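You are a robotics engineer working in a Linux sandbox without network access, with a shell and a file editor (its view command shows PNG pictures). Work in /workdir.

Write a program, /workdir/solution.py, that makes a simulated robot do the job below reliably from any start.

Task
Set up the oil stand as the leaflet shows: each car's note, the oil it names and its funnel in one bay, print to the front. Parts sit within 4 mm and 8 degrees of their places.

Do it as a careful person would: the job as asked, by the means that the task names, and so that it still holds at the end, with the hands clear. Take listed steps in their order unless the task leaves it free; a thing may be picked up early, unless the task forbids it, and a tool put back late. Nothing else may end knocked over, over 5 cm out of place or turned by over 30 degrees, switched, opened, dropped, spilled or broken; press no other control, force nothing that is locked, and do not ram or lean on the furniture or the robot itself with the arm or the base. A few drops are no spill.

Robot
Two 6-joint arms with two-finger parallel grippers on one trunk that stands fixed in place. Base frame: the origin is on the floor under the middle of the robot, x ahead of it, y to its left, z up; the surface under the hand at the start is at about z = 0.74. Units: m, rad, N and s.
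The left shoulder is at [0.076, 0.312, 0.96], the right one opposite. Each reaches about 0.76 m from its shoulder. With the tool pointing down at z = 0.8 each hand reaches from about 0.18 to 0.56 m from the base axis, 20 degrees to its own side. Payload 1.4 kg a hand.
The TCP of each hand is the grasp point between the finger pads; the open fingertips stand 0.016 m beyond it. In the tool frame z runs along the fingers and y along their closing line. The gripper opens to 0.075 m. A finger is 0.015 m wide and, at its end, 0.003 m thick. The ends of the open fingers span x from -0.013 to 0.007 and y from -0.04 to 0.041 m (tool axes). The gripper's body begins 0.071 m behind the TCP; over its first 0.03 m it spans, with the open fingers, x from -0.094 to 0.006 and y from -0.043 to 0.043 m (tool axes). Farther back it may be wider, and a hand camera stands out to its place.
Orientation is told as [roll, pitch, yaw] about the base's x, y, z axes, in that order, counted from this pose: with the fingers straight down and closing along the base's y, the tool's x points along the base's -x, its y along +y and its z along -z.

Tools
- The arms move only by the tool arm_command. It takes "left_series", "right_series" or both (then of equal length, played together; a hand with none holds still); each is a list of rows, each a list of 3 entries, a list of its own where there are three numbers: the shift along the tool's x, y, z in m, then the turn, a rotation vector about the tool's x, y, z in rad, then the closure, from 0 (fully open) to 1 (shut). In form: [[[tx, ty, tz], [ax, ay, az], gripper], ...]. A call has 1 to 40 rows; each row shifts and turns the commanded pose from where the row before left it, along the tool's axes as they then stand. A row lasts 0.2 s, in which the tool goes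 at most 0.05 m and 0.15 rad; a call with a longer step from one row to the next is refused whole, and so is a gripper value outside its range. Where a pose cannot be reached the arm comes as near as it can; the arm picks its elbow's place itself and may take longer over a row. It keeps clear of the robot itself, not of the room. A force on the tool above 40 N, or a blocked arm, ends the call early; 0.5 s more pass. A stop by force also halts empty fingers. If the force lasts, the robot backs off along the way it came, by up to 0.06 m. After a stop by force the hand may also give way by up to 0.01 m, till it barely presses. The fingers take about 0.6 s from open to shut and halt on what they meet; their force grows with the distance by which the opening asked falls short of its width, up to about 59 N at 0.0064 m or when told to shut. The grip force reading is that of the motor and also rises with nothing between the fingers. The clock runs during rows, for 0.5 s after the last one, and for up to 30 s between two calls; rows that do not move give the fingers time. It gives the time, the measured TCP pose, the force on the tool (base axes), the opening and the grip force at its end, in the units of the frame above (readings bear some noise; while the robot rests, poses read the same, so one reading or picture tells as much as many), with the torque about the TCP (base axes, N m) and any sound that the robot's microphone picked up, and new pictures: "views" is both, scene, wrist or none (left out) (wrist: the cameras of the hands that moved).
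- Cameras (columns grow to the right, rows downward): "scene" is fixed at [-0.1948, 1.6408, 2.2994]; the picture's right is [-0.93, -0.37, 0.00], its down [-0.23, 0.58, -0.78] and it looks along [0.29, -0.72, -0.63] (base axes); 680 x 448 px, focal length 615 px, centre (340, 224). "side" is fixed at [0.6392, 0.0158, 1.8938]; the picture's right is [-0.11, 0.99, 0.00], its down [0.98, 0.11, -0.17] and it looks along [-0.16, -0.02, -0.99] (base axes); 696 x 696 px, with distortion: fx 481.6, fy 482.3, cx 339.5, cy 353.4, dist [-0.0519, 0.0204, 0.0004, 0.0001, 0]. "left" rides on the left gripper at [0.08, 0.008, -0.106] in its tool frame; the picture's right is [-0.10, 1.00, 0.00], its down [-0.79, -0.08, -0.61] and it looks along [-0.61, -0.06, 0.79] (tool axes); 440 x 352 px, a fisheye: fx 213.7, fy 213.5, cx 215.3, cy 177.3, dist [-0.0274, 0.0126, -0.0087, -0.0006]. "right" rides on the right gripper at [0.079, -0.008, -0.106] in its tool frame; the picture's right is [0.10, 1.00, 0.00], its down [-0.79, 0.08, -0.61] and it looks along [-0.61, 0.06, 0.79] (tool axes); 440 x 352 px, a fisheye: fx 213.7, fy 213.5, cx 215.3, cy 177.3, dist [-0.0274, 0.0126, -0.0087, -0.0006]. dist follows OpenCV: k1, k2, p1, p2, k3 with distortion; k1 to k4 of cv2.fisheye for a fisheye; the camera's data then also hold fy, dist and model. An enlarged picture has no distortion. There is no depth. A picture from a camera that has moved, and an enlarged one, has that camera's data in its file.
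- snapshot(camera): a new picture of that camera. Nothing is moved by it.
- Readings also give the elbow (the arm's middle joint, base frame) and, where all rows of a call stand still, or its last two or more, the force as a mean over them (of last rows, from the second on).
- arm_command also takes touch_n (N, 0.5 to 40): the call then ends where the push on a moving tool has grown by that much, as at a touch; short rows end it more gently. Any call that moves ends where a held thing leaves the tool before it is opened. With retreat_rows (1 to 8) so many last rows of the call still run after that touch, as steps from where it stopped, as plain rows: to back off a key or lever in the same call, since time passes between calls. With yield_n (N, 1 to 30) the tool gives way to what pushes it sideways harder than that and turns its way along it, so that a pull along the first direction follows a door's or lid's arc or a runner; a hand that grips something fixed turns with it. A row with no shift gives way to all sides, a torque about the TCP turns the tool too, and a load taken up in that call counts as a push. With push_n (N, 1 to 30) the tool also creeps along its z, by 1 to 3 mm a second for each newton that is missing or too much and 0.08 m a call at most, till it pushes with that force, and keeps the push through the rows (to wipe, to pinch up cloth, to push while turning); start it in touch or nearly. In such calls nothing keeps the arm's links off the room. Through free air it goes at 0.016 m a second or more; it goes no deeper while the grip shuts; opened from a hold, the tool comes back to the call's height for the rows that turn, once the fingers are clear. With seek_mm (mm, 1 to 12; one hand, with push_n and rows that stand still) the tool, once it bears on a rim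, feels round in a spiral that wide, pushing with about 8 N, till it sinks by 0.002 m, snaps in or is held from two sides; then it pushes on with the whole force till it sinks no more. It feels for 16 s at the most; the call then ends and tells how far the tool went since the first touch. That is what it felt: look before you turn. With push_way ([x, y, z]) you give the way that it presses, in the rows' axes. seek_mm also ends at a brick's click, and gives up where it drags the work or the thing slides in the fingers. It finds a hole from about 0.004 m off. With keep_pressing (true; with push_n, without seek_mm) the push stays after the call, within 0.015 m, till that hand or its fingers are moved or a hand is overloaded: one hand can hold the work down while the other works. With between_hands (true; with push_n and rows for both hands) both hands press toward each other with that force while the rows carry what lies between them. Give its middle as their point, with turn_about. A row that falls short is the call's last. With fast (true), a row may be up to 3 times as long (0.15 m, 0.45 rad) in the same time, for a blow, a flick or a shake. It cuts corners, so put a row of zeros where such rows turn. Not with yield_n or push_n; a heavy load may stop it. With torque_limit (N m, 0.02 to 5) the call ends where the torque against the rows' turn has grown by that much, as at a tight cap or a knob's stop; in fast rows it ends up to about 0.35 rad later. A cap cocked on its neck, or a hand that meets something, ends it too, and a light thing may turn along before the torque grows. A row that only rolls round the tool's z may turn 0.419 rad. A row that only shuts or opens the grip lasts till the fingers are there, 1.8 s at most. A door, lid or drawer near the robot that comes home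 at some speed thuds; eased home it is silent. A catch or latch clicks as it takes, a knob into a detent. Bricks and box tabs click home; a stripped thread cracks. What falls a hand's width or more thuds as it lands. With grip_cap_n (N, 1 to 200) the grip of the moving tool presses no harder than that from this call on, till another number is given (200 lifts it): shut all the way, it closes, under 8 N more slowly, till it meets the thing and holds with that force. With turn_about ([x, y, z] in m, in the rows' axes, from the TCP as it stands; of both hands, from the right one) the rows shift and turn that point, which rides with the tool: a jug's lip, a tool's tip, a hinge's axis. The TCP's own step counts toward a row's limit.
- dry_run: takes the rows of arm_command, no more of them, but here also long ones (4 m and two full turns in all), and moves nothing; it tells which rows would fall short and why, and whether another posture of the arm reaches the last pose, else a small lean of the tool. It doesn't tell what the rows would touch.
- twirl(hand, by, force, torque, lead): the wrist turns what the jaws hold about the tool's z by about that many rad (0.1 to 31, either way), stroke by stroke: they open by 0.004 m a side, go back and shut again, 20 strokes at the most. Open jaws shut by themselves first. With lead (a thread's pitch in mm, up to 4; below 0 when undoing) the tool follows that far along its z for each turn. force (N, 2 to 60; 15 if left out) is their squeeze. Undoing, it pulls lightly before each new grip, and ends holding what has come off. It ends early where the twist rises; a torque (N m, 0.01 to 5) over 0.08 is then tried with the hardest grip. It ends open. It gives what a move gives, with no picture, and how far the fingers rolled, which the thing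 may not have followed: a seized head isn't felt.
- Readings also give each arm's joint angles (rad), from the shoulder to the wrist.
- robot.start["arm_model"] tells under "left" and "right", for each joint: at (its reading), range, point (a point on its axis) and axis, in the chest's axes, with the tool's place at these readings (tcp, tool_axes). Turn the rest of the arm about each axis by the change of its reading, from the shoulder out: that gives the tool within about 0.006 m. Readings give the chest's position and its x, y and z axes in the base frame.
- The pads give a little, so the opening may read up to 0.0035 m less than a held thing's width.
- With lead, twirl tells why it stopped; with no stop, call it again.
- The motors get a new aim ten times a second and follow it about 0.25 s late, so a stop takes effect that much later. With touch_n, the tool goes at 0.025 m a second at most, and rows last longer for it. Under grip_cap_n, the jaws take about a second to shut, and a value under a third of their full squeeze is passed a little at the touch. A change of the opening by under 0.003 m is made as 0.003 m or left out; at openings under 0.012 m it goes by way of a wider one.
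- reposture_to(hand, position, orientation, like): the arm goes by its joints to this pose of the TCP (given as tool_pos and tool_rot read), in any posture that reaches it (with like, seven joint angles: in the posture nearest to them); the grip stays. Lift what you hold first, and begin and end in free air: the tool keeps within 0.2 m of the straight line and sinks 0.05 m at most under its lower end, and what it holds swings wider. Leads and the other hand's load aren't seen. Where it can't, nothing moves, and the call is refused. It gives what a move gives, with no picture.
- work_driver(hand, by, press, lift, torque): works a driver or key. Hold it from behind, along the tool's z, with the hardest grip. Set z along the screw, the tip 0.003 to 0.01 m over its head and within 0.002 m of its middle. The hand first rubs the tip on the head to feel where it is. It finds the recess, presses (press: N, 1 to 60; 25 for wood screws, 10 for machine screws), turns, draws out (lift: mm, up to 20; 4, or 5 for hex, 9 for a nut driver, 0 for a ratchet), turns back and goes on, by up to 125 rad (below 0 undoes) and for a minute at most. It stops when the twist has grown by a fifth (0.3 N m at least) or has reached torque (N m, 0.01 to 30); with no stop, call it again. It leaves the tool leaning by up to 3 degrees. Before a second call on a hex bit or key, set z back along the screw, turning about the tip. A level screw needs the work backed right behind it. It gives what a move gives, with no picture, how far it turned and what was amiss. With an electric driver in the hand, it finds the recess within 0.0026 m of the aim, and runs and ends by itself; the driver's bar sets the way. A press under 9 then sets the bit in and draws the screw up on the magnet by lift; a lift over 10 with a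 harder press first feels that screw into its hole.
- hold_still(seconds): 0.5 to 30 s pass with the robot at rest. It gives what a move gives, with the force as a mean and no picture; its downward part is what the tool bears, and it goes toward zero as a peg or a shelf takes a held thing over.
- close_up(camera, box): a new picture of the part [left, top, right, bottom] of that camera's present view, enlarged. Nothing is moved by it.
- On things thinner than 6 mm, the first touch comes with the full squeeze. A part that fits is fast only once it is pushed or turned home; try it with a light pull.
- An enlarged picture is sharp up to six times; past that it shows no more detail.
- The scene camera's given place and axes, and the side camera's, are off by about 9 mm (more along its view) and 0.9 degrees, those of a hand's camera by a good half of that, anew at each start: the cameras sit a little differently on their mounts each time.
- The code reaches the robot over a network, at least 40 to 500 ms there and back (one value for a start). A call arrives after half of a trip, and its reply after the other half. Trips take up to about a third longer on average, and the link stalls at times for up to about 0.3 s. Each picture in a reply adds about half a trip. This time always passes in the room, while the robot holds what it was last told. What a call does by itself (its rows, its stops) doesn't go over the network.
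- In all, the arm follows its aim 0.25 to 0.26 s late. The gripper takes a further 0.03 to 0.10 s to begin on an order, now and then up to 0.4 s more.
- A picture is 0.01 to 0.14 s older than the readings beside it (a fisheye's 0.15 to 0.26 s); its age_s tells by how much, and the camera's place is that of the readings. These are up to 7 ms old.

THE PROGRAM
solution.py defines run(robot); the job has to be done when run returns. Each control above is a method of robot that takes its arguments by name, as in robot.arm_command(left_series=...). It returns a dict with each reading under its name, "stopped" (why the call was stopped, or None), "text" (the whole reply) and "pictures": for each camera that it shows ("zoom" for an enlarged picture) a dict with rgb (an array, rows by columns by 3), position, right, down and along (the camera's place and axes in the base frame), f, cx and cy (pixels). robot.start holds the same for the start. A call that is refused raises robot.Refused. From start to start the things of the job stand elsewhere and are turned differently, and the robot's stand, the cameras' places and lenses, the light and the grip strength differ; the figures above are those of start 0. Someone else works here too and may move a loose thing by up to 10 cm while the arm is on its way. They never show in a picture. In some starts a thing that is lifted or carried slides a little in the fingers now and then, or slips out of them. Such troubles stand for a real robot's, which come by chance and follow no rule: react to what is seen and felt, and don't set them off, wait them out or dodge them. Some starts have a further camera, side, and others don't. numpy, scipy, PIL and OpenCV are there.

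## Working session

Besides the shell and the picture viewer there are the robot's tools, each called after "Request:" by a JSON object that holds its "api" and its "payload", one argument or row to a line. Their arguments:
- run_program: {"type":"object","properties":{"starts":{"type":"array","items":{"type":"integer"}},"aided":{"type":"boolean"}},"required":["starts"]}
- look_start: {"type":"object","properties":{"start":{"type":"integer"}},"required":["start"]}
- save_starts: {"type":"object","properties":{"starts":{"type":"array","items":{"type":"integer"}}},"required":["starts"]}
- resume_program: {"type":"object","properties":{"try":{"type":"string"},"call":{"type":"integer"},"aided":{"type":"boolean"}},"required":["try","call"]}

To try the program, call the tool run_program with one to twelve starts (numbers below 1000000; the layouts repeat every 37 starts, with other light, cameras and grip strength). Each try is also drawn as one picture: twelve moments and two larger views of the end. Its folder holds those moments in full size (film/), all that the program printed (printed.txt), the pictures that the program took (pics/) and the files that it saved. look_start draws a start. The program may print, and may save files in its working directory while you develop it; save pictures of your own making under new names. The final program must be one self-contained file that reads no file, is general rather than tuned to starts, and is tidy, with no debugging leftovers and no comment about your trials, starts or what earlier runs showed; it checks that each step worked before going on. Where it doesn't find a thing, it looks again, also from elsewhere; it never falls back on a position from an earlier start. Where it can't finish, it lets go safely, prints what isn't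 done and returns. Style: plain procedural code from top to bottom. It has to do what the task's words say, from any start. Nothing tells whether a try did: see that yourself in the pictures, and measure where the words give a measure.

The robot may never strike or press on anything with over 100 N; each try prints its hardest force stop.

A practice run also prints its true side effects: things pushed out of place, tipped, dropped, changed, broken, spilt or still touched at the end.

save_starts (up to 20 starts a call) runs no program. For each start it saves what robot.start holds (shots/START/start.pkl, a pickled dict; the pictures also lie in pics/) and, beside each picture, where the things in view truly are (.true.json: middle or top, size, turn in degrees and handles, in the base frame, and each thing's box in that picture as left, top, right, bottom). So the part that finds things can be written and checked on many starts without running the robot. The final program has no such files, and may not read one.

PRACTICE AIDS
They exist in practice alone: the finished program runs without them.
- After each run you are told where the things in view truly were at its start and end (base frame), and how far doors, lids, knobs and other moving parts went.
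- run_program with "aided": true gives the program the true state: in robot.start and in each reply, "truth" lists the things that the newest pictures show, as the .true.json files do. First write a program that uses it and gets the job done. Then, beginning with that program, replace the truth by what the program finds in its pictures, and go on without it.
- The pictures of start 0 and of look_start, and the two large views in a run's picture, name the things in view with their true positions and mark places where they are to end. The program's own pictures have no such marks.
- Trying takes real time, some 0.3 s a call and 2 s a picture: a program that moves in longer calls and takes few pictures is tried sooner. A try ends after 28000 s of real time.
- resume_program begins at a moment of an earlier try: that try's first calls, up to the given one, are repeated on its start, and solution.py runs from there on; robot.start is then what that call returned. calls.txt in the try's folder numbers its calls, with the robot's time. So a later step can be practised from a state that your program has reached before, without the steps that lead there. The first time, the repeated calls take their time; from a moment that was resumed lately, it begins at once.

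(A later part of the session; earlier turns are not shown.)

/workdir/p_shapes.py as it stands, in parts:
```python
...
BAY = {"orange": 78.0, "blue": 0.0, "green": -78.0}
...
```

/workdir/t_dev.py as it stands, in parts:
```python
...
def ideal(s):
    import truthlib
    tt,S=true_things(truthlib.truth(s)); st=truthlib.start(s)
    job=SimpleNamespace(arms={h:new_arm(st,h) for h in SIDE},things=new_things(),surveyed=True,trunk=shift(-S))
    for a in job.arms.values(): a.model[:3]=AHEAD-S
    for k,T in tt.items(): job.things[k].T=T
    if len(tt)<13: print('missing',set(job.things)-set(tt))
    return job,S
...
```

```bash
cd /workdir && cat p_plan.py p_move.py
```

```text
# ---------------------------------------------------------------- room and routes

FAR = 0.03
SURROUNDINGS = neighbours() + [(np.eye(4), STAND["solids"])]
CROSSBEAM = np.array([solid(25, 0, 798, 862, 141, 420), solid(-50, 0, 862, 1800, 45, 45, 45)])
UNSEEN = np.eye(4), np.array([solid(0, 0, 0, 150, 300, 450)])
LINK_BALLS = {2: vec(*[(0, 0, z, 52) for z in range(0, 220, 40)]) * MM,
              3: vec((0, -18, 0, 42), (0, 18, 0, 42), (0, 0, -35, 36)) * MM,
              4: vec(*[(x, 0, 0, 38) for x in (-42, -14, 14, 42)]) * MM}


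def gaps(bodies, balls):
    """How far each ball (middle, radius) is from the nearest body, up to FAR."""
    flat = balls.reshape(-1, 4)
    gap = np.full(len(flat), FAR)
    for T, solids in bodies:
        p, reach = apply(inv(T), flat[:, :3]), flat[:, 3] + FAR
        near = np.arange(len(flat))
        for i in (2, 0, 1):
            low, high = (solids[:, i] - solids[:, 3 + i]).min(), (solids[:, i] + solids[:, 3 + i]).max()
            near = near[np.abs(p[near, i] - (low + high) / 2) < (high - low) / 2 + reach[near]]
        dx, dy, dz = np.moveaxis(np.abs(p[near, None] - solids[:, :3]) - solids[:, 3:6] + solids[:, 6:] * (1, 1, 0), -1, 0)
        across = corner_gap(dx, dy) - solids[:, 6]
        gap[near] = np.minimum(gap[near], corner_gap(across, dz).min(1) - flat[near, 3])
    return gap.reshape(balls.shape[:-1])


def corner_gap(a, b):
    return np.hypot(np.maximum(a, 0), np.maximum(b, 0)) + np.minimum(np.maximum(a, b), 0)


def carried(T, balls):
    points = apply(T, balls[:, :3])
    return np.concatenate([points, np.broadcast_to(balls[:, 3:], points.shape[:-1] + (1,))], -1)


def skin_balls(thing, T=np.eye(4)):
    return np.insert(apply(T, thing.form["skin"]), 3, 0.0, axis=-1)


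def arm_balls(arm, q, own):
    """The balls of the arm's links, the forearm's first, and then those given in the tool's frame."""
    frames = arm.bias @ base_of(arm.model) @ np.array(joint_frames(arm.hand, q + arm.model[6:12]))
    return np.concatenate([carried(frames[k], balls) for k, balls in LINK_BALLS.items()]
                          + [carried(frames[6] @ step(arm.model[12:]), own)], -2)


def own_balls(arm):
    balls = hand_balls(arm.width)
    return np.vstack([balls, skin_balls(arm.held, arm.held.in_hand)]) if arm.held else balls


def room(arm, q, bodies, own):
    """The arm's least clearance in each posture, from the bodies and of the hand from its own forearm."""
    balls = arm_balls(arm, q, own)
    fore, hand = balls[..., None, :len(LINK_BALLS[2]), :], balls[..., np.flatnonzero(np.hypot(own[:, 0], own[:, 1]) > 0.055) - len(own), None, :]
    to_self = np.linalg.norm(fore[..., :3] - hand[..., :3], axis=-1) - fore[..., 3] - hand[..., 3] + 0.02
    return np.minimum(gaps(bodies, balls).min(-1), to_self.min((-1, -2), initial=FAR))


def bodies_of(job, *left_out):
    return [(t.T, t.form["solids"]) for t in job.things.values() if t.T is not None and not any(t is o for o in left_out)]


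def trunk_pose(job):
    """The robot's base frame. The fingertips' readings tell it best."""
    offsets = [seen[:3, 3] - forward(arm.hand, q)[:3, 3] for arm in job.arms.values() for q, seen, _ in arm.sightings[:8]]
    return shift(np.mean(offsets, 0) if offsets else -AHEAD)


def scenery(job, *left_out):
    return SURROUNDINGS + [(job.trunk, CROSSBEAM)] + bodies_of(job, *left_out)


def obstacles(job, arm):
    return scenery(job, arm.held) + ([] if job.surveyed else [UNSEEN])


def between(a, b, grain=0.025):
    return np.linspace(a, b, 2 + int(np.abs(b - a).max() / grain))


def route(job, arm, goal):
    """Postures from here to the goal between which the arm can go straight by its joints, or None."""
    bodies, own = obstacles(job, arm), own_balls(arm)
    ends = np.array([aimed_joints(arm), goal])
    end_tools, end_room = tool_at(arm, ends), room(arm, ends, bodies, own)
    up = arm.held.in_hand[:3, 2] if arm.held and arm.held.kind in UPRIGHT else None

    def free(q):
        tools = tool_at(arm, q)
        far, angle = apart(tools[:, None], end_tools)
        ok = room(arm, q, bodies, own) > np.minimum((end_room - 0.0015 + 0.12 * far + 0.01 * angle).min(1), 0.022)
        return ok if up is None else ok & (tools[:, 2, :3] @ up > min(0.85, (end_tools[:, 2, :3] @ up).min() - 0.1))

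    if free(between(*ends)).all():
        return list(ends)
    for count, scatter in ((400, 1.0), (2500, 1.6)):
        away = [shift(d * way) @ T for T in end_tools for d in (0.02, 0.04, 0.07, 0.11)
                for way in (Z, -T[:3, 2], unit(Z - T[:3, 2]))]
        line = tool_at(arm, ends[0] + np.clip(RANDOM.uniform(-0.3, 1.3, (count, 1)), 0, 1) * (ends[1] - ends[0]))
        noise = RANDOM.normal(size=(count, 6)) * vec(0.07, 0.07, 0.06, 0.25, 0.25, 0.35) * RANDOM.uniform(0.2, scatter, (count, 1))
        tools = pose(spin(noise[:, 3:])[:, :3, :3] @ line[:, :3, :3], line[:, :3, 3] + noise[:, :3] + (-0.02, 0, 0.06))
        q, slack = joints_for(arm, np.concatenate([away, tools]))
        nodes = np.vstack([ends, q[slack > 0.05][free(q[slack > 0.05])][:500]])
        cost = np.linalg.norm((nodes[:, None] - nodes) * vec(1, 1, 0.8, 0.5, 0.4, 0.3), axis=-1) + 0.12
        checked = set()
        for _ in range(count // 4):
            before = dijkstra(cost, indices=1, return_predecessors=True)[1]
            if before[0] < 0:
                break
            chain = [0]
            while chain[-1] != 1:
                chain.append(before[chain[-1]])
            for i, j in zip(chain, chain[1:]):
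                if (i, j) not in checked and not free(between(nodes[i], nodes[j])).all():
                    cost[i, j] = cost[j, i] = 0
                    break
                checked.add((i, j))
            else:
                return list(nodes[chain])
    return None


def in_view(pic, cameras, points):
    """For cameras like the picture's at these poses: how well each point would show, from 0 to 1."""
    v = apply(inv(cameras), points)
    inner = cv2.erode(pic.free, np.ones((15, 15), np.uint8), borderValue=0)
    return sample(inner, to_pixels(pic, v)) * np.minimum(0.2 / np.linalg.norm(v, axis=-1), 1)


def viewpoints(job, arm, points, screens, earlier):
    """Postures, the best first, that show the points and the stand, and from other sides than earlier pictures."""
    eyes = points[RANDOM.integers(len(points), size=8000)] + RANDOM.normal(size=(8000, 3)) * (0.13, 0.13, 0)
    eyes[:, 2] = RANDOM.uniform(0.15, 0.42, 8000)
    facing = spin(RANDOM.normal(size=(8000, 3)) * (0.5, 0.5, 0)) @ turn(Z, RANDOM.uniform(-np.pi, np.pi, 8000))
    q, slack = joints_for(arm, shift(eyes) @ facing @ pose(DOWN) @ shift(-arm.mount[:3, 3]))
    q = q[slack > 0.12]
    cameras = tool_at(arm, q) @ arm.mount
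    ways = unit(cameras[:, None, :3, 3] - points)
    worth = in_view(arm.pic, cameras, points) * np.clip(2 * ways[..., 2], 0, 1)
    for pic in earlier:
        alike = np.exp(3 * ((ways * unit(pic.T[:3, 3] - points)).sum(-1) - 1))
        worth *= 1 - (0.3 + 0.7 * alike) * in_view(pic, pic.T, points)
    score = worth.mean(1) * (0.15 + (in_view(arm.pic, cameras, STAND["marks"][::4, :3]) > 0).mean(1) ** 2)
    for seen in arm.sightings[-8:]:
        score *= 1 - 0.5 * np.exp(-((q - seen[0]) ** 2).sum(1) / 0.7)
    score *= np.exp(-0.06 * np.abs(q - arm.q).sum(1))
    best = np.argsort(-score)[:600]
    best = best[room(arm, q[best], obstacles(job, arm), own_balls(arm)) > 0.025][:80]
    hidden = blocked(np.tile(points, (len(best), 1)), np.repeat(cameras[best, :3, 3], len(points), 0), screens)
    shown = (worth[best] * ~hidden.reshape(len(best), len(points))).sum(1) / (worth[best].sum(1) + 1e-9)
    return q[best[np.argsort(-score[best] * shown ** 2)]]


# ---------------------------------------------------------------- moving and looking


class Setback(Exception):
    """A step did not work."""


def aimed_joints(arm):
    return inverse(arm.hand, arm.aim)[0]


def timed(arm, q, pace):
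    """Tool poses, one for each row, along a close chain of postures, starting and ending gently."""
    T = forward(arm.hand, q)
    far, angle = apart(T[:-1], T[1:])
    length = np.r_[0, np.cumsum(np.maximum.reduce([far / 0.045, angle / 0.14, np.abs(np.diff(q, axis=0)).max(1) / 0.16]))]
    t = np.linspace(0, 1, int(1.5 * length[-1] / pace) + 3)[1:]
    return forward(arm.hand, np.array([np.interp(t * t * (3 - 2 * t) * length[-1], length, joint) for joint in q.T]).T)


def send(job, arm, poses, **options):
    """Command the tool through these poses, as the robot reckons them."""
    for i in range(0, len(poses), 40):
        chain = np.concatenate([[arm.aim], poses[i:i + 40]])
        rows = [[d[:3].tolist(), d[3:].tolist(), arm.closure] for d in unstep(inv(chain[:-1]) @ chain[1:])]
        reply = job.robot.arm_command(**{arm.hand + "_series": rows}, **options)
        arm.aim, arm.q, arm.width = chain[-1], read_joints(reply, arm.hand), reply[arm.hand + "_gripper_width"]
        if reply["stopped"]:
            arm.aim = read_pose(reply, arm.hand)
            raise Setback(f"the {arm.hand} arm was stopped: {reply['stopped']}")
    return reply


def follow(job, arm, postures):
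    pace = 0.6 if arm.held else 1.0
    send(job, arm, np.concatenate([timed(arm, between(a, b), pace) for a, b in zip(postures, postures[1:])]))
    arm.bias, arm.trim = np.eye(4), np.zeros(6)


def travel(job, arm, goal):
    """Go to a posture by a free route, with the other arm out of the way."""
    for other in job.arms.values():
        if other is not arm:
            park(job, other)
    postures = route(job, arm, goal)
    if postures is None:
        raise Setback(f"no free way for the {arm.hand} arm")
    follow(job, arm, postures)


def parked_joints(arm):
    return vec(0.95 * SIDE[arm.hand], -0.2, 1.75, 1.4, 0, 0)


def park(job, arm):
    if np.abs(aimed_joints(arm) - parked_joints(arm)).max() > 0.05:
        postures = route(job, arm, parked_joints(arm))
        if postures is None:
            raise Setback(f"no way back for the {arm.hand} arm")
        follow(job, arm, postures)


def glide(job, arm, *stops, pace=0.35):
    """Go in straight lines through true poses of the tool."""
    q, poses = aimed_joints(arm), []
    for stop in stops:
        here = tool_at(arm, q - arm.trim)
        t = np.linspace(0, 1, 12)[:, None]
        line, slack = joints_for(arm, pose((here @ spin(t * rotvec(inv(here) @ stop)))[:, :3, :3], here[:3, 3] * (1 - t) + stop[:3, 3] * t))
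        if slack[-1] < -0.03:
            raise Setback(f"out of the {arm.hand} arm's reach")
        poses.append(timed(arm, np.vstack([q, line[1:] + arm.trim]), pace))
        q = line[-1] + arm.trim
    send(job, arm, np.concatenate(poses))


def look(job, arm):
    """Take a picture with the hand's camera, and learn from it where the hand truly is."""
    pic = new_picture(send(job, arm, [arm.aim], views="wrist")["pictures"][arm.hand])
    pic.hand, pic.q, pic.seen = arm.hand, arm.q, None
    place_picture(arm, pic, modelled(arm.hand, arm.model, arm.q))
    if len(arm.mounts) < 4 and not arm.held:
        fit_mount(arm, pic)
        place_picture(arm, pic, pic.tool)
    arm.pic = pic = blot(pic, [apply(pic.tool, points) for points in hand_hulls(arm.width)])
    if arm.held:
        arm.held.T = pic.tool @ arm.held.in_hand
    sight_stand(arm, pic, bodies_of(job))
    job.trunk = trunk_pose(job)
    place_picture(arm, pic, best_tool(arm, pic))
    arm.bias = pic.tool @ inv(modelled(arm.hand, arm.model, arm.q))
    return pic


def look_at(job, arm, points, earlier=(), thing=None):
    """Take a picture of the points, which may lie on a thing, from a new side."""
    for q in viewpoints(job, arm, points, scenery(job, thing), earlier)[:5]:
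        if route(job, arm, q) is not None:
            travel(job, arm, q)
            return look(job, arm)
    raise Setback(f"no viewpoint for the {arm.hand} hand")


def rise(job, arm):
    """From wherever the hand starts, go up clear of the bench and out to its side."""
    here = aimed_joints(arm)
    above, slack = inverse(arm.hand, shift(max(1.0 - arm.aim[2, 3], 0) * Z) @ arm.aim)
    if slack < 0:
        above = here - vec(0, 0.45, 0, 0, 0, 0)
    follow(job, arm, [here, above, parked_joints(arm)])


def find_stand(job, arm):
    """Look ahead, and then to either side, until the hand's camera has seen the stand and the fingers."""
    side = SIDE[arm.hand]
    for x, y, lean in ((0.33, 0.1, 0.15), (0.3, 0.2, 0.3), (0.36, 0.0, 0.2), (0.27, 0.08, 0.0)):
        view = shift(vec(x, y * side, 1.02)) @ turn(Z, -0.3 * side) @ turn(Y, -lean - 0.15) @ pose(DOWN)
        follow(job, arm, [aimed_joints(arm), inverse(arm.hand, view)[0]])
        pic = look(job, arm)
        if arm.sightings and arm.mounts:
            return pic
    raise Setback(f"the {arm.hand} hand does not find the stand")
```

```bash
cd /workdir && cat p_find.py p_grasp.py t_dev.py t2.py d_survey.py
```

```text
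# ---------------------------------------------------------------- finding things

UPRIGHT = ("tray", "rail", "bottle")
LYING_FUNNEL = shift(vec(0, 0.1, 0.0044)) @ turn(X, np.pi / 2 - 0.165) @ turn(Z, np.pi)
RACK_SLOTS = [shift(vec(x, 0, 4) * MM) for x in (-42, 0, 42)]


def new_things():
    """The parts in the leaflet's order with their places, and then the other loose things."""
    def thing(name, form, place=None, rest=np.eye(4)):
        goal = None if place is None else shift(vec(*place) * MM)
        return SimpleNamespace(name=name, kind=name.split()[-1], form=form, goal=goal, rests=[rest], T=None, in_hand=None)
    things = [thing("drip tray", tray_shape(), (RAIL_X, 0, PLATE)), thing("funnel rail", rail_shape(), (RAIL_X, 0, POST_TOP))]
    things += [thing(f"{c} funnel", funnel_shape(c), (RAIL_X, y, 33), LYING_FUNNEL) for c, y in BAY.items()]
    things += [thing(f"{body} bottle", bottle_shape(body, c), (POCKET_X, y, PLATE))
               for body, (c, y) in zip(("grey", "blue", "green"), BAY.items())]
    things += [thing(f"{c} note", note_shape(c.replace("orange", "brown")), (SLOT_X, y, PLATE)) for c, y in BAY.items()]
    things += [thing("note rack", rack_shape()), thing("red bottle", bottle_shape("red", "red"))]
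    return {t.name: t for t in things}


def on_bench(points, margin=0.0):
    x, y = points[..., 0], points[..., 1]
    inside = np.minimum.reduce([x + 0.285, 0.325 - y, (0.46 + x - y) * 0.707, y + 0.42, 0.4 - x])
    return (inside > margin) & ((x < 0.2 - margin) | (np.abs(y + 0.01) > 0.21 + margin))


def bench_grid(pitch, height=0.0):
    points = np.c_[tuple(mesh(np.arange(-0.28, 0.33, pitch), np.arange(-0.42, 0.33, pitch), [height]))]
    return points[on_bench(points)]


def middle_of(thing, T):
    return apply(T, thing.form["skin"].mean(0)[None])[..., 0, :]


def refine(job, thing, pics, T, slide=0.004, swing=0.06):
    """Fit a thing that rests on something level. The match tells how well edges and colours agree."""
    found = fit(pics, thing.form, T, vec(slide, slide, 1e-4, 1e-3, 1e-3, swing), shift(middle_of(thing, T)), scenery(job, thing))
    found.match = found.met * min(found.count / 30, 1) * np.clip(likeness(pics, thing.form["marks"], found.T[None])[0] / 0.6, 0, 1)
    return found


def search(job, thing, pics, spots):
    """The best fit of a thing that lies on the bench over one of the spots."""
    tints, fits = thing.form["marks"], []
    spots = spots[gaps(scenery(job, thing)[1:], np.insert(spots + 0.005 * Z, 3, 0, axis=1)) > 0]
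    for rest in thing.rests:
        core = tints[np.argsort(np.linalg.norm(apply(rest, tints[:, :3])[:, :2], axis=1) + (tints[:, 4] < 0))[:8]]
        near = spots[np.argsort(-likeness(pics, core, shift(spots) @ rest))[:220]]
        poses = (shift(near)[:, None] @ turn(Z, np.arange(0, 2 * np.pi, np.pi / 15)) @ rest).reshape(-1, 4, 4)
        score = likeness(pics, tints[::len(tints) // 40 + 1], poses)
        for _ in range(3):
            T = poses[score.argmax()]
            score[np.linalg.norm(middle_of(thing, poses) - middle_of(thing, T), axis=1) < 0.03] = -1
            T = home_in(pics, tints, T, vec(0.007, 0.007, 0, 0, 0, 0.2), shift(middle_of(thing, T)), 120)
            fits.append(refine(job, thing, pics, T, 0.006, 0.3))
            if fits[-1].match > 0.45:
                break
    best = max(fits, key=lambda found: found.match)
    if thing.kind == "bottle":
        best = max((refine(job, thing, pics, best.T @ turn(Z, k * np.pi / 3), 0.004, 0.4) for k in range(6)),
                   key=lambda found: found.met + 0.03 * np.clip(label_votes(job, thing, pics, found.T), -2, 2))
    return best


def shown_tone(job, thing, pic, points, tone):
    """The tone at those of a thing's points that show in a picture."""
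    uv = project(pic, points)[None]
    shown = (sample(pic.free, uv)[0] > 0) & ~blocked(points, pic.T[:3, 3], scenery(job, thing), 0.003)
    return tone_of(pic, sample(pic.rgb, uv)[0, shown], np.array(tone))


def label_votes(job, bottle, pics, T):
    """Evidence that a bottle's label is where the pose T has it (above zero) or on its other side."""
    patch, votes = np.c_[tuple(mesh([-21], np.linspace(-13, 13, 5), np.linspace(36, 86, 8)))] * MM, 0.0
    for pic in pics:
        for sign, face in ((1, T), (-1, T @ turn(Z, np.pi))):
            facing = -unit(pic.T[:3, 3] - apply(face, patch).mean(0)) @ face[:3, 0]
            bare = shown_tone(job, bottle, pic, apply(face, patch), bottle.form["marks"][0, 3])
            if facing > 0.25 and len(bare) > 12:
                votes += sign * facing * len(bare) / len(patch) * np.clip(1 - 2.5 * np.median(bare), -1, 1)
    return votes


def survey(job):
    """Pictures of the whole bench, taken by both hands."""
    pics, points = [], bench_grid(0.05, 0.03)
    for arm in job.arms.values():
        rise(job, arm)
    for arm in job.arms.values():
        for other in job.arms.values():
            park(job, other)
        pics.append(find_stand(job, arm))
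        for _ in range(5):
            pics.append(look_at(job, arm, points[points[:, 1] * SIDE[arm.hand] > -0.12], pics))
    for pic in pics:
        place_picture(job.arms[pic.hand], pic, best_tool(job.arms[pic.hand], pic))
    return pics


# ---------------------------------------------------------------- choosing grasps


def grasps(points, yaws, leans, pad):
    """Tool poses, closing level, that put a point of the pads on one of the given points; and a cost for each."""
    points = vec(*points) * MM
    index, yaw, lean = mesh(range(len(points)), np.radians(yaws), np.radians(leans))
    at = points[index.astype(int)]
    poses = shift(at) @ turn(Z, yaw) @ turn(Y, -lean) @ pose(DOWN) @ shift(-vec(*pad) * MM)
    return poses, 0.5 * lean ** 2 + 25 * np.linalg.norm(at - points[0], axis=1)


def side_grasps(tip_height, offsets, leans):
    """Grasps across a flat thing, with the lowest corner of the fingertips at a height."""
    poses, costs = grasps([(0, y, tip_height) for y in offsets], (-90, 90), leans, (1.2, 0, 16))
    return shift(0.0062 * np.abs(poses[:, 2, :1]) * Z) @ poses, costs


def handling(options, width, wide, release, force, entry):
    """How a kind of thing is held: its width in the fingers, their opening on the way to it and on letting
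    go, their force, and how high it stands over its place just before it enters."""
    return SimpleNamespace(grasps=options[0], costs=options[1], width=width * MM, wide=wide * MM, release=release * MM,
                           force=force, entry=entry * MM)


HANDLING = {
    "tray": handling(side_grasps(9, (0, -15, 15, -30, 30), range(-30, 56, 5)), 49, 64, 54, 25, 18),
    "rail": handling(side_grasps(2.5, (0, -15, 15, -30, 30), range(-30, 56, 5)), 40, 54, 50, 40, 17),
    "funnel": handling(grasps([(0, 0, 140.5)], range(0, 360, 10), range(-60, 76, 5), (-2, 0, 4)), 56, 73, 66, 15, 88),
    "bottle": handling(grasps([(0, 0, 137)], range(0, 360, 10), range(-16, 81, 8), (-0.5, 0, 7)), 30, 52, 42, 45, 18),
    "note": handling(side_grasps(36, (0, -10, 10), range(-30, 51, 5)), 2, 18, 8, 30, 11),
}
STAND_OFF, LIFT, NOTE_LEAN, EXTRA_MOVE = 0.045, 0.022, 0.115, 3.0


def setting_pose(thing):
    """Where a part is let go. A note leans forward then, so that the hand stays clear of the bottles."""
    return thing.goal @ turn(Y, -NOTE_LEAN) if thing.kind == "note" else thing.goal


def clear_height(thing, T):
    """How far up from T a thing is free of what it sits in."""
    seated = thing.kind == "note" or np.all(np.abs(middle_of(thing, T)[:2]) < (0.085, 0.135))
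    return LIFT + HANDLING[thing.kind].entry * seated


def reach_costs(arm, thing, T, height):
    """Postures at each grasp, backed off from it and lifted, and their cost by the joints' ranges."""
    tools = T[..., None, :, :] @ HANDLING[thing.kind].grasps
    q, slack = joints_for(arm, np.array([tools, tools @ shift(-STAND_OFF * Z), shift(height * Z) @ tools]))
    slack = slack.min(0)
    return q, np.where(slack > 0.035, 2.5 * np.exp(-np.maximum(slack, 0) / 0.12), np.inf)


def grasp_costs(job, thing, T, opening):
    """The cost of every grasp of a thing at T, for one hand after the other. It is infinite where there is no room."""
    kind, height, result = HANDLING[thing.kind], clear_height(thing, T), []
    bodies = scenery(job, thing)
    loose, tight = hand_balls(opening), hand_balls(kind.width)
    tips = loose[:, 2] > -0.025
    lifted = gaps(bodies, skin_balls(thing, shift(height * Z) @ T)).min() > 0.002
    for arm in job.arms.values():
        q, costs = reach_costs(arm, thing, T, height)
        ok, least = np.flatnonzero(np.isfinite(costs) & lifted), np.full(len(costs), FAR)
        costs[:] = costs if lifted else np.inf
        for way, own, weight, others in ((1, loose[~tips], 1, [(T, thing.form["solids"])]), (2, tight[~tips], 1, []), (1, loose[tips], 8, [])):
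            for t in (0, 1, 0.5):
                least[ok] = np.minimum(least[ok], weight * room(arm, q[0, ok] * (1 - t) + q[way, ok] * t, bodies + others, own))
                ok = ok[least[ok] > 0]
        result.append(costs + np.where(least > 0, 2.5 * np.exp(-np.maximum(least, 0) / 0.005), np.inf))
    return np.concatenate(result)


def free_stages(job, thing):
    """Poses in which a thing can be set down on the bench for a while."""
    spots = bench_grid(0.045)
    spots = spots[(spots[:, 0] < 0.12) & (spots[:, 1] > -0.3)]
    poses = (shift(spots)[:, None] @ turn(Z, np.arange(0, 2 * np.pi, np.pi / 6)) @ thing.rests[0]).reshape(-1, 4, 4)
    skin = skin_balls(thing, poses)[:, ::3]
    return poses[on_bench(skin, 0.015).all(1) & (gaps(scenery(job, thing)[1:], skin).min(1) > 0.02)]


def plan_move(job, thing, here, there, later=None):
    """The next move of a thing on its way to its place: arm, grasp and where to set it down, or None.

    `here` and `there` are the grasps' costs where it lies and at its place. If no grasp serves for both,
    it goes by way of one or two stops on the bench. With `later`, the job as it will be then, the
    thing is only brought to a stop from which it can go on later."""
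    kind, arms = HANDLING[thing.kind], list(job.arms.values())
    own = np.tile(kind.costs, len(arms))

    def move(k, target):
        return arms[k // len(kind.grasps)], kind.grasps[k % len(kind.grasps)], target

    direct = here + own + there + (np.inf if later else 0)
    if direct.min() < EXTRA_MOVE + 1.5:
        return move(direct.argmin(), setting_pose(thing))
    stages = free_stages(job, thing)
    if len(stages) and np.isfinite(here.min() + there.min()):
        via = np.hstack([reach_costs(arm, thing, stages, LIFT)[1] for arm in arms])
        via += 1.5 * np.linalg.norm(stages[:, :2, 3] - (-0.17, 0), axis=1)[:, None]
        checked = set()
        for _ in range(60):
            last = EXTRA_MOVE + (via + own + there).min(1)
            onward = via + last[:, None]
            earlier = EXTRA_MOVE + (via + own + onward.min(0)).min(1)
            total = here + own + via + np.minimum(last, earlier)[:, None]
            first, k = np.unravel_index(total.argmin(), total.shape)
            if total.min() >= direct.min():
                break
            second = first if last[first] <= earlier[first] else onward[:, (via[first] + own + onward.min(0)).argmin()].argmin()
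            if checked >= {first, second}:
                return move(k, stages[first])
            for stage in {first, second} - checked:
                for scene in filter(None, (job, later)):
                    via[stage] = np.maximum(via[stage], grasp_costs(scene, thing, stages[stage], kind.wide))
                checked.add(stage)
    return move(direct.argmin(), setting_pose(thing)) if np.isfinite(direct.min()) else None
import pickle,glob,json,time,sys
from PIL import Image
np.set_printoptions(precision=2,suppress=True,linewidth=170)
def draw(pic,items=(),scale=2,others=(),mask=False,pts=(),gamma=1):
    im=cv2.resize(pic.rgb,None,fx=scale,fy=scale,interpolation=cv2.INTER_CUBIC)
    if gamma!=1: im=((im/255.)**gamma*255).astype('u1')
    if mask:
        m=cv2.resize(pic.free,im.shape[1::-1],interpolation=cv2.INTER_NEAREST); im[m==0,2]=np.maximum(im[m==0,2],110)
    def dots(uv,col,r=13):
        for u in uv: cv2.circle(im,tuple(np.round(((u+.5)*scale-.5)*16).astype(int).tolist()),r,col,-1,cv2.LINE_AA,4)
    for form,T,col in items: dots(seen_edges(pic,form,T,others)[1],col)
    for P,col in pts: dots(project(pic,P),col,20)
    return im
def label(im,t):
    cv2.putText(im,t,(3,14),0,0.45,(0,0,0),3);cv2.putText(im,t,(3,14),0,0.45,(255,255,0),1); return im
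def sheet(ims,cols=2,out='v/a.png'):
    h=max(i.shape[0] for i in ims);w=max(i.shape[1] for i in ims); cols=min(cols,len(ims))
    o=np.zeros((h*((len(ims)+cols-1)//cols),w*cols,3),'u1')
    for k,i in enumerate(ims): o[h*(k//cols):,w*(k%cols):][:i.shape[0],:i.shape[1]]=i
    Image.fromarray(o).save('/workdir/'+out)
def mmdeg(T):
    d=unstep(T); return np.concatenate([d[...,:3]*1e3,np.degrees(d[...,3:])],-1)
def true_things(tr,S=None):
    if S is None:
        n=tr['orange oil note']['centre']; S=vec(n[0]+0.0255,n[1]-0.215,0.74)
    out={}
    for name,t in tr.items():
        c=vec(*t['centre'])-S; w=name.split()
        if name=='drip tray': k='drip tray'
        elif name=='funnel rail': k='funnel rail'
        elif w[-1]=='note': k=w[0]+' note'
        elif name.endswith('oil bottle'): k=w[1]+' bottle'
        elif w[-1]=='funnel': k=w[1]+' funnel'
        else: continue
        if w[-1]=='funnel':
            sx=0.04*(1 if t['yaw']>90 else -1)*0; ax=unit(vec(0,-0.987,0.16)); T=shift([c[0],-0.163,0.0055])@turn(X,np.pi/2-0.16)@turn(Z,np.pi)
        else: T=shift(c-t['size'][2]/2*Z)@turn(Z,np.radians(t['yaw']+90))
        out[k]=T
    out['note rack']=shift([-.0255,.215,0]); out['red bottle']=shift([.21,.262,0])
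    return out,S
def box_pts(T,s,n=40):
    P=[]
    for ax in range(3):
        for a in (-1,1):
            for b in (-1,1):
                q=np.zeros((n,3)); q[:,ax]=np.linspace(-1,1,n); q[:,(ax+1)%3]=a; q[:,(ax+2)%3]=b; P.append(s[:3]+q*s[3:6])
    return apply(T,np.vstack(P))
def surveys(): return [(d,pickle.load(open(d,'rb'))) for d in sorted(glob.glob('runs/01[12]_start*/survey.pkl'))]
def rect(p,T,us,vs,ax=(1,2),at=0):
    U,V=np.meshgrid(us,vs); P=np.full(U.shape+(3,),float(at)); P[...,ax[0]]=U; P[...,ax[1]]=V
    return cv2.remap(p.rgb,project(p,apply(T,P*MM)).astype('f4'),None,cv2.INTER_CUBIC)
def job_of(D):
    job=SimpleNamespace(arms=D['arms'],things=new_things(),surveyed=True); job.trunk=trunk_pose(job); return job
def ideal(s):
    import truthlib
    tt,S=true_things(truthlib.truth(s)); st=truthlib.start(s)
    job=SimpleNamespace(arms={h:new_arm(st,h) for h in SIDE},things=new_things(),surveyed=True,trunk=shift(-S))
    for a in job.arms.values(): a.model[:3]=AHEAD-S
    for k,T in tt.items(): job.things[k].T=T
    if len(tt)<13: print('missing',set(job.things)-set(tt))
    return job,S
def gdesc(thing,G):
    return 'yaw %.0f lean %.0f y %.0f'%(np.degrees(np.arctan2(-G[0,1],G[1,1])),np.degrees(np.arcsin(-G[2,0])),apply(G,vec(0,0,.016)[None])[0,1]*1e3)
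def why(job,t,T,opening,sel=None):
    K=HANDLING[t.kind]; names=['bench','rig','shelf','leaf','leaf0','leaf2','leaf20','stand','beam']+[o.name for o in job.things.values() if o.T is not None and o is not t]
    for arm in job.arms.values():
        tools=T@K.grasps; h=clear_height(t,T)
        q,sl=joints_for(arm,np.array([tools,tools@shift(-STAND_OFF*Z),shift(h*Z)@tools]))
        for k in range(len(tools)):
            if sel and not sel(K.grasps[k],k): continue
            if sl[:,k].min()<-.15: continue
            b=arm_balls(arm,q[:,k],hand_balls(opening)); g=np.array([gaps([B],b) for B in scenery(job,t)]); tip=np.r_[np.zeros(13,bool),hand_balls(opening)[:,2]>-.025]
            out=''
            for m in (tip,~tip):
                gg=np.where(m,g,1); i=np.unravel_index(gg.argmin(),gg.shape); out+=' | %.1f %s w%d %s'%(gg.min()*1e3,names[i[0]],i[1],i[2] if i[2]<13 else (hand_balls(opening)[i[2]-13]*1e3).round())
            print(arm.hand[0],gdesc(t,K.grasps[k]),'slack',sl[:,k],np.degrees(q[0,k]).round(),out)
for s in map(int,sys.argv[1:]):
    job,S=ideal(s); print('==',s,S)
    for t in job.things.values():
        if t.goal is None: continue
        K=HANDLING[t.kind]; t0=time.time()
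        here=grasp_costs(job,t,t.T,K.wide); there=grasp_costs(job,t,setting_pose(t),K.release); tot=here+there+np.tile(K.costs,2); k=tot.argmin(); n=len(K.costs)
        print('%-14s here %.1f/%.1f there %.1f/%.1f direct %.1f'%(t.name,here[:n].min(),here[n:].min(),there[:n].min(),there[n:].min(),tot.min()),'LR'[k//n],gdesc(t,K.grasps[k%n]),'%.1fs'%(time.time()-t0))
        t.T=t.goal

import pickle,time
np.set_printoptions(precision=2,suppress=True,linewidth=170)
def run(robot):
    t0=time.process_time()
    job=SimpleNamespace(robot=robot,arms={h:new_arm(robot.start,h) for h in SIDE},things={},surveyed=False)
    pics=survey(job)
    park(job,job.arms['right'])
    tr={t['name']:t for t in robot.start['truth']}
    print('cpu %.1f'%(time.process_time()-t0),'met',np.array([p.met for p in pics]),[len(a.mounts) for a in job.arms.values()])
    pickle.dump(dict(pics=pics,arms=job.arms,truth=tr),open('survey.pkl','wb'))
```

View /workdir/start0/pics/000_side.png

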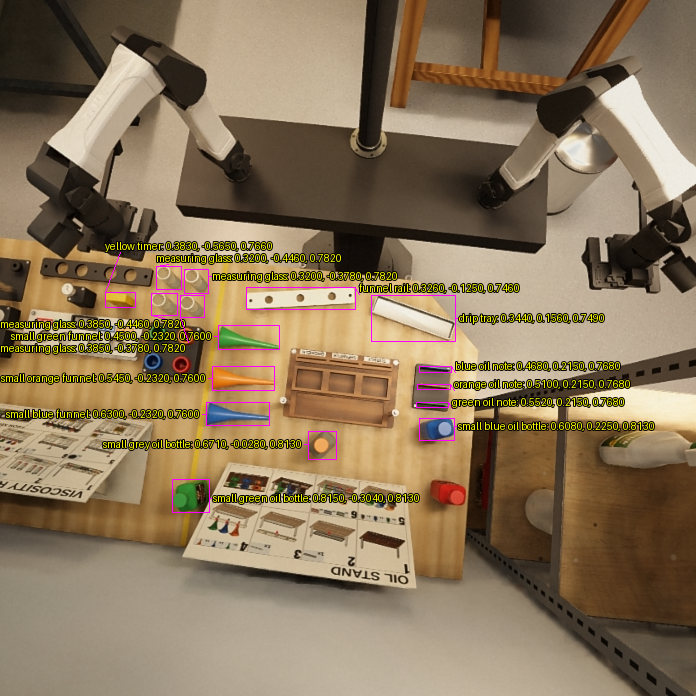

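View /workdir/start0/pics/000_scene.png

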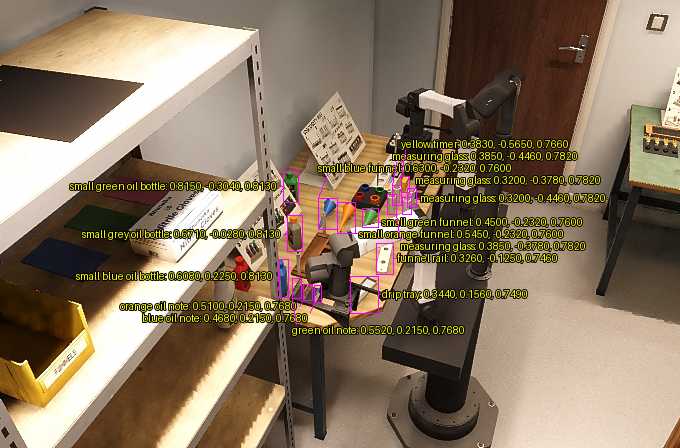

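```bash
cd /workdir && cat truthlib.py && cat > t1.py <<'E'
for s in range(37):
    job,S=ideal(s)
    def f(n):
        T=job.things[n].T
        if T is None: return ' -'
        return '%4.0f,%4.0f,%4.0f'%(T[0,3]*1e3,T[1,3]*1e3,np.degrees(np.arctan2(T[1,0],T[0,0])))
    print('%2d S %.3f %6.3f'%(s,S[0],S[1]),'| tray',f('drip tray'),'| rail',f('funnel rail'),'| b',f('grey bottle'),' ',f('blue bottle'),' ',f('green bottle'),'| f',*['%.0f'%(job.things[c+' funnel'].T[0,3]*1e3) for c in BAY])
E
./mk t1.py
```

```text
import json,pickle,numpy as np
def truth(s):
    th={}
    for c in ['side','scene','left','right']:
        for t in json.load(open(f'/workdir/shots/{s}/pics/000_{c}.true.json'))['things']:
            th[t['name']]=t
    return th
def start(s): return pickle.load(open(f'/workdir/shots/{s}/start.pkl','rb'))
 0 S 0.535  0.000 | tray -192, 156, -14 | rail -209,-125,   9 | b  136, -28,-128     73, 225,-162    279,-304, -75 | f 10 95 -85
 1 S 0.435  0.050 | tray -144,  18,  -1 | rail -240, -29,  -2 | b  118, -12,-100    127, 150, -30    184,-297,  14 | f 10 95 -86
 2 S 0.486  0.000 | tray -136, 108,  10 | rail -223, -59,  -2 | b  127,-103, 102    123,  10,  -9    220,-282,  68 | f 9 94 -86
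 3 S 0.435  0.100 | tray -126,  23,   2 | rail -226,  72, -10 | b  110, 151, 170     96, 277, -78    119, -45,-150 | f 10 95 -86
 4 S 0.486  0.000 | tray -147, -18,   8 | rail -250,  20,-179 | b -148, 228, 127    104, 258, -59    120, -31, -62 | f 9 94 -86
 5 S 0.486  0.050 | tray -136,  63,-177 | rail -225, -95,-175 | b -141, 218, 134    115, 121,  16    236,-339,-159 | f 9 94 -86
 6 S 0.535  0.050 | tray -126,  63,   1 | rail -215,  17,   3 | b  133,  30,  43    123, 205, 126    205,-329,  41 | f 10 95 -85
 7 S 0.435  0.000 | tray -147,  45,   0 | rail -232,  37,  -8 | b  125,  58,-134   -143, 215,-159    158, -80,  -3 | f 10 95 -86
 8 S 0.435  0.000 | tray -136,  60,-176 | rail -222, -61,-172 | b  109, 217, -98    113, -52,  15    142,-364, 149 | f 10 95 -86
 9 S 0.535  0.050 | tray -137,  -0,   0 | rail -223,  57, 168 | b   78, 224,  39   -124, 172, -19    122,  27, -79 | f 10 95 -85
10 S 0.535 -0.050 | tray -122,  35,   5 | rail -213, -70,   8 | b   98, 196,  33    135, 301,  44    225,-286, -69 | f 10 95 -85
11 S 0.535  0.050 | tray -131, -12,  11 | rail -230, -26,   5 | b   90, 163,  -5   -165, 192,  79    275,-311, 161 | f 10 95 -85
12 S 0.535  0.000 | tray -233,-190,-174 | rail -225,  68,  -8 | b  102, 205, 166    122,  77, -30    249,-274,-134 | f 10 95 -85
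13 S 0.435  0.050 | tray -128, 114,   9 | rail -206,  56,  -1 | b  122,  -9, -70    119, 148, -98    198,-312, -27 | f 10 95 -86
14 S 0.486  0.000 | tray -115,  32,  -4 | rail -206,  33, -10 | b  117, -29, -66    138,  86, -26    110,-375, -16 | f 9 94 -86
15 S 0.486  0.050 | tray -136,  11,   3 | rail -243, -32,   3 | b  114,   4, 156   -135, 217,-123    118, -84, 138 | f 9 94 -86
16 S 0.435  0.100 | tray -128, 146,   3 | rail -240, -87,  -2 | b  134, 187,  38    119,  16, -33    264,-309,  63 | f 10 95 -86
17 S 0.435  0.050 | tray -122,  -3,   3 | rail -196,   7,   1 | b -115, 200,-142    148, 174,  16    200,-359,  95 | f 10 95 -86
18 S 0.535  0.050 | tray -133, 114,   7 | rail -219,  31,   5 | b  112,  87,  25    141, 203, -99   -188,-305, 156 | f 10 95 -85
19 S 0.535  0.050 | tray -124,   4,  -4 | rail -216, -35,   9 | b  118, 102,  35   -138, 163,-117    117, -83, 105 | f 10 95 -85
20 S 0.486  0.000 | tray -136,  19,  -2 | rail -211, -13,   4 | b  112, 179, -41    138, -22, 151    247,-330, -84 | f 9 94 -86
21 S 0.435  0.050 | tray -118, -10,   1 | rail -200, -64,-175 | b -150, 169,-162    110, 276, 129    260,-305, -29 | f 10 95 -86
22 S 0.435  0.050 | tray -124, -35,   6 | rail -210, -67,  -1 | b -132, 216,-118    119, 166,  27    221,-289, -35 | f 10 95 -86
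23 S 0.535  0.100 | tray -133,   5,  10 | rail -223, -61,   1 | b -135, 168,-125    123, 260,  15    142,  47,  11 | f 10 95 -85
24 S 0.435  0.050 | tray -146,  26,  -4 | rail -238, -21,   1 | b   72, 163,-163    147,  56, -20    127, -57, 166 | f 10 95 -86
25 S 0.435  0.050 | tray -126,  68,   4 | rail -208, -30,-173 | b  109,   7,   3     70, 191, 137    126,-378, 160 | f 10 95 -86
26 S 0.486  0.000 | tray -147,  20,  -2 | rail -226, -57,  -5 | b -123, 244,-178    119,  15, 132    214,-348, 139 | f 9 94 -86
27 S 0.435  0.100 | tray -144, -16,  -2 | rail -238,  21,   0 | b  115, 128,  16     88, 268, 166    112,  36,  19 | f 10 95 -86
28 S 0.435  0.050 | tray -118, -18,   0 | rail -216, -23,  16 | b  101, 169,  49   -192, 163,  53    168,-225,-177 | f 10 95 -86
29 S 0.435  0.050 | tray -132,  43,  -1 | rail -218,-152,  -5 | b  109, 248,-150    133,  24,-122    228,-293, 175 | f 10 95 -86
30 S 0.486  0.100 | tray -126, -12,   6 | rail -221, -33,-179 | b  123, 118, 173   -187, 163,  41    232,-276,  94 | f 9 94 -86
31 S 0.435  0.050 | tray -138, -27,  -2 | rail -204, -50,  -1 | b   72, 224,  10   -136, 189, 112    112, -18,   9 | f 10 95 -86
32 S 0.535  0.050 | tray -142, -30,  -2 | rail -224, -55,  -8 | b -147, 190, -44    135,  12, -26    176,-365, -49 | f 10 95 -85
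33 S 0.435  0.050 | tray -134, 108,  -6 | rail -226, -11,  -9 | b  114, 145, -24    139,   6,-154    240,-356,  69 | f 10 95 -86
34 S 0.435  0.050 | tray -118,  -1,  -2 | rail -210,-167,-177 | b  119,  12, -84   -150, 179, -79    251,-269,  11 | f 10 95 -86
35 S 0.486  0.000 | tray -141,  65,   5 | rail -222, -17,   1 | b  131, 143, -88     95, 253, -44    207,-317, 130 | f 9 94 -86
36 S 0.435  0.000 | tray -130,  43,   5 | rail -220,  20,   5 | b -138, 208,-120     95, 207, 153   -170,-205,   4 | f 10 95 -86
```

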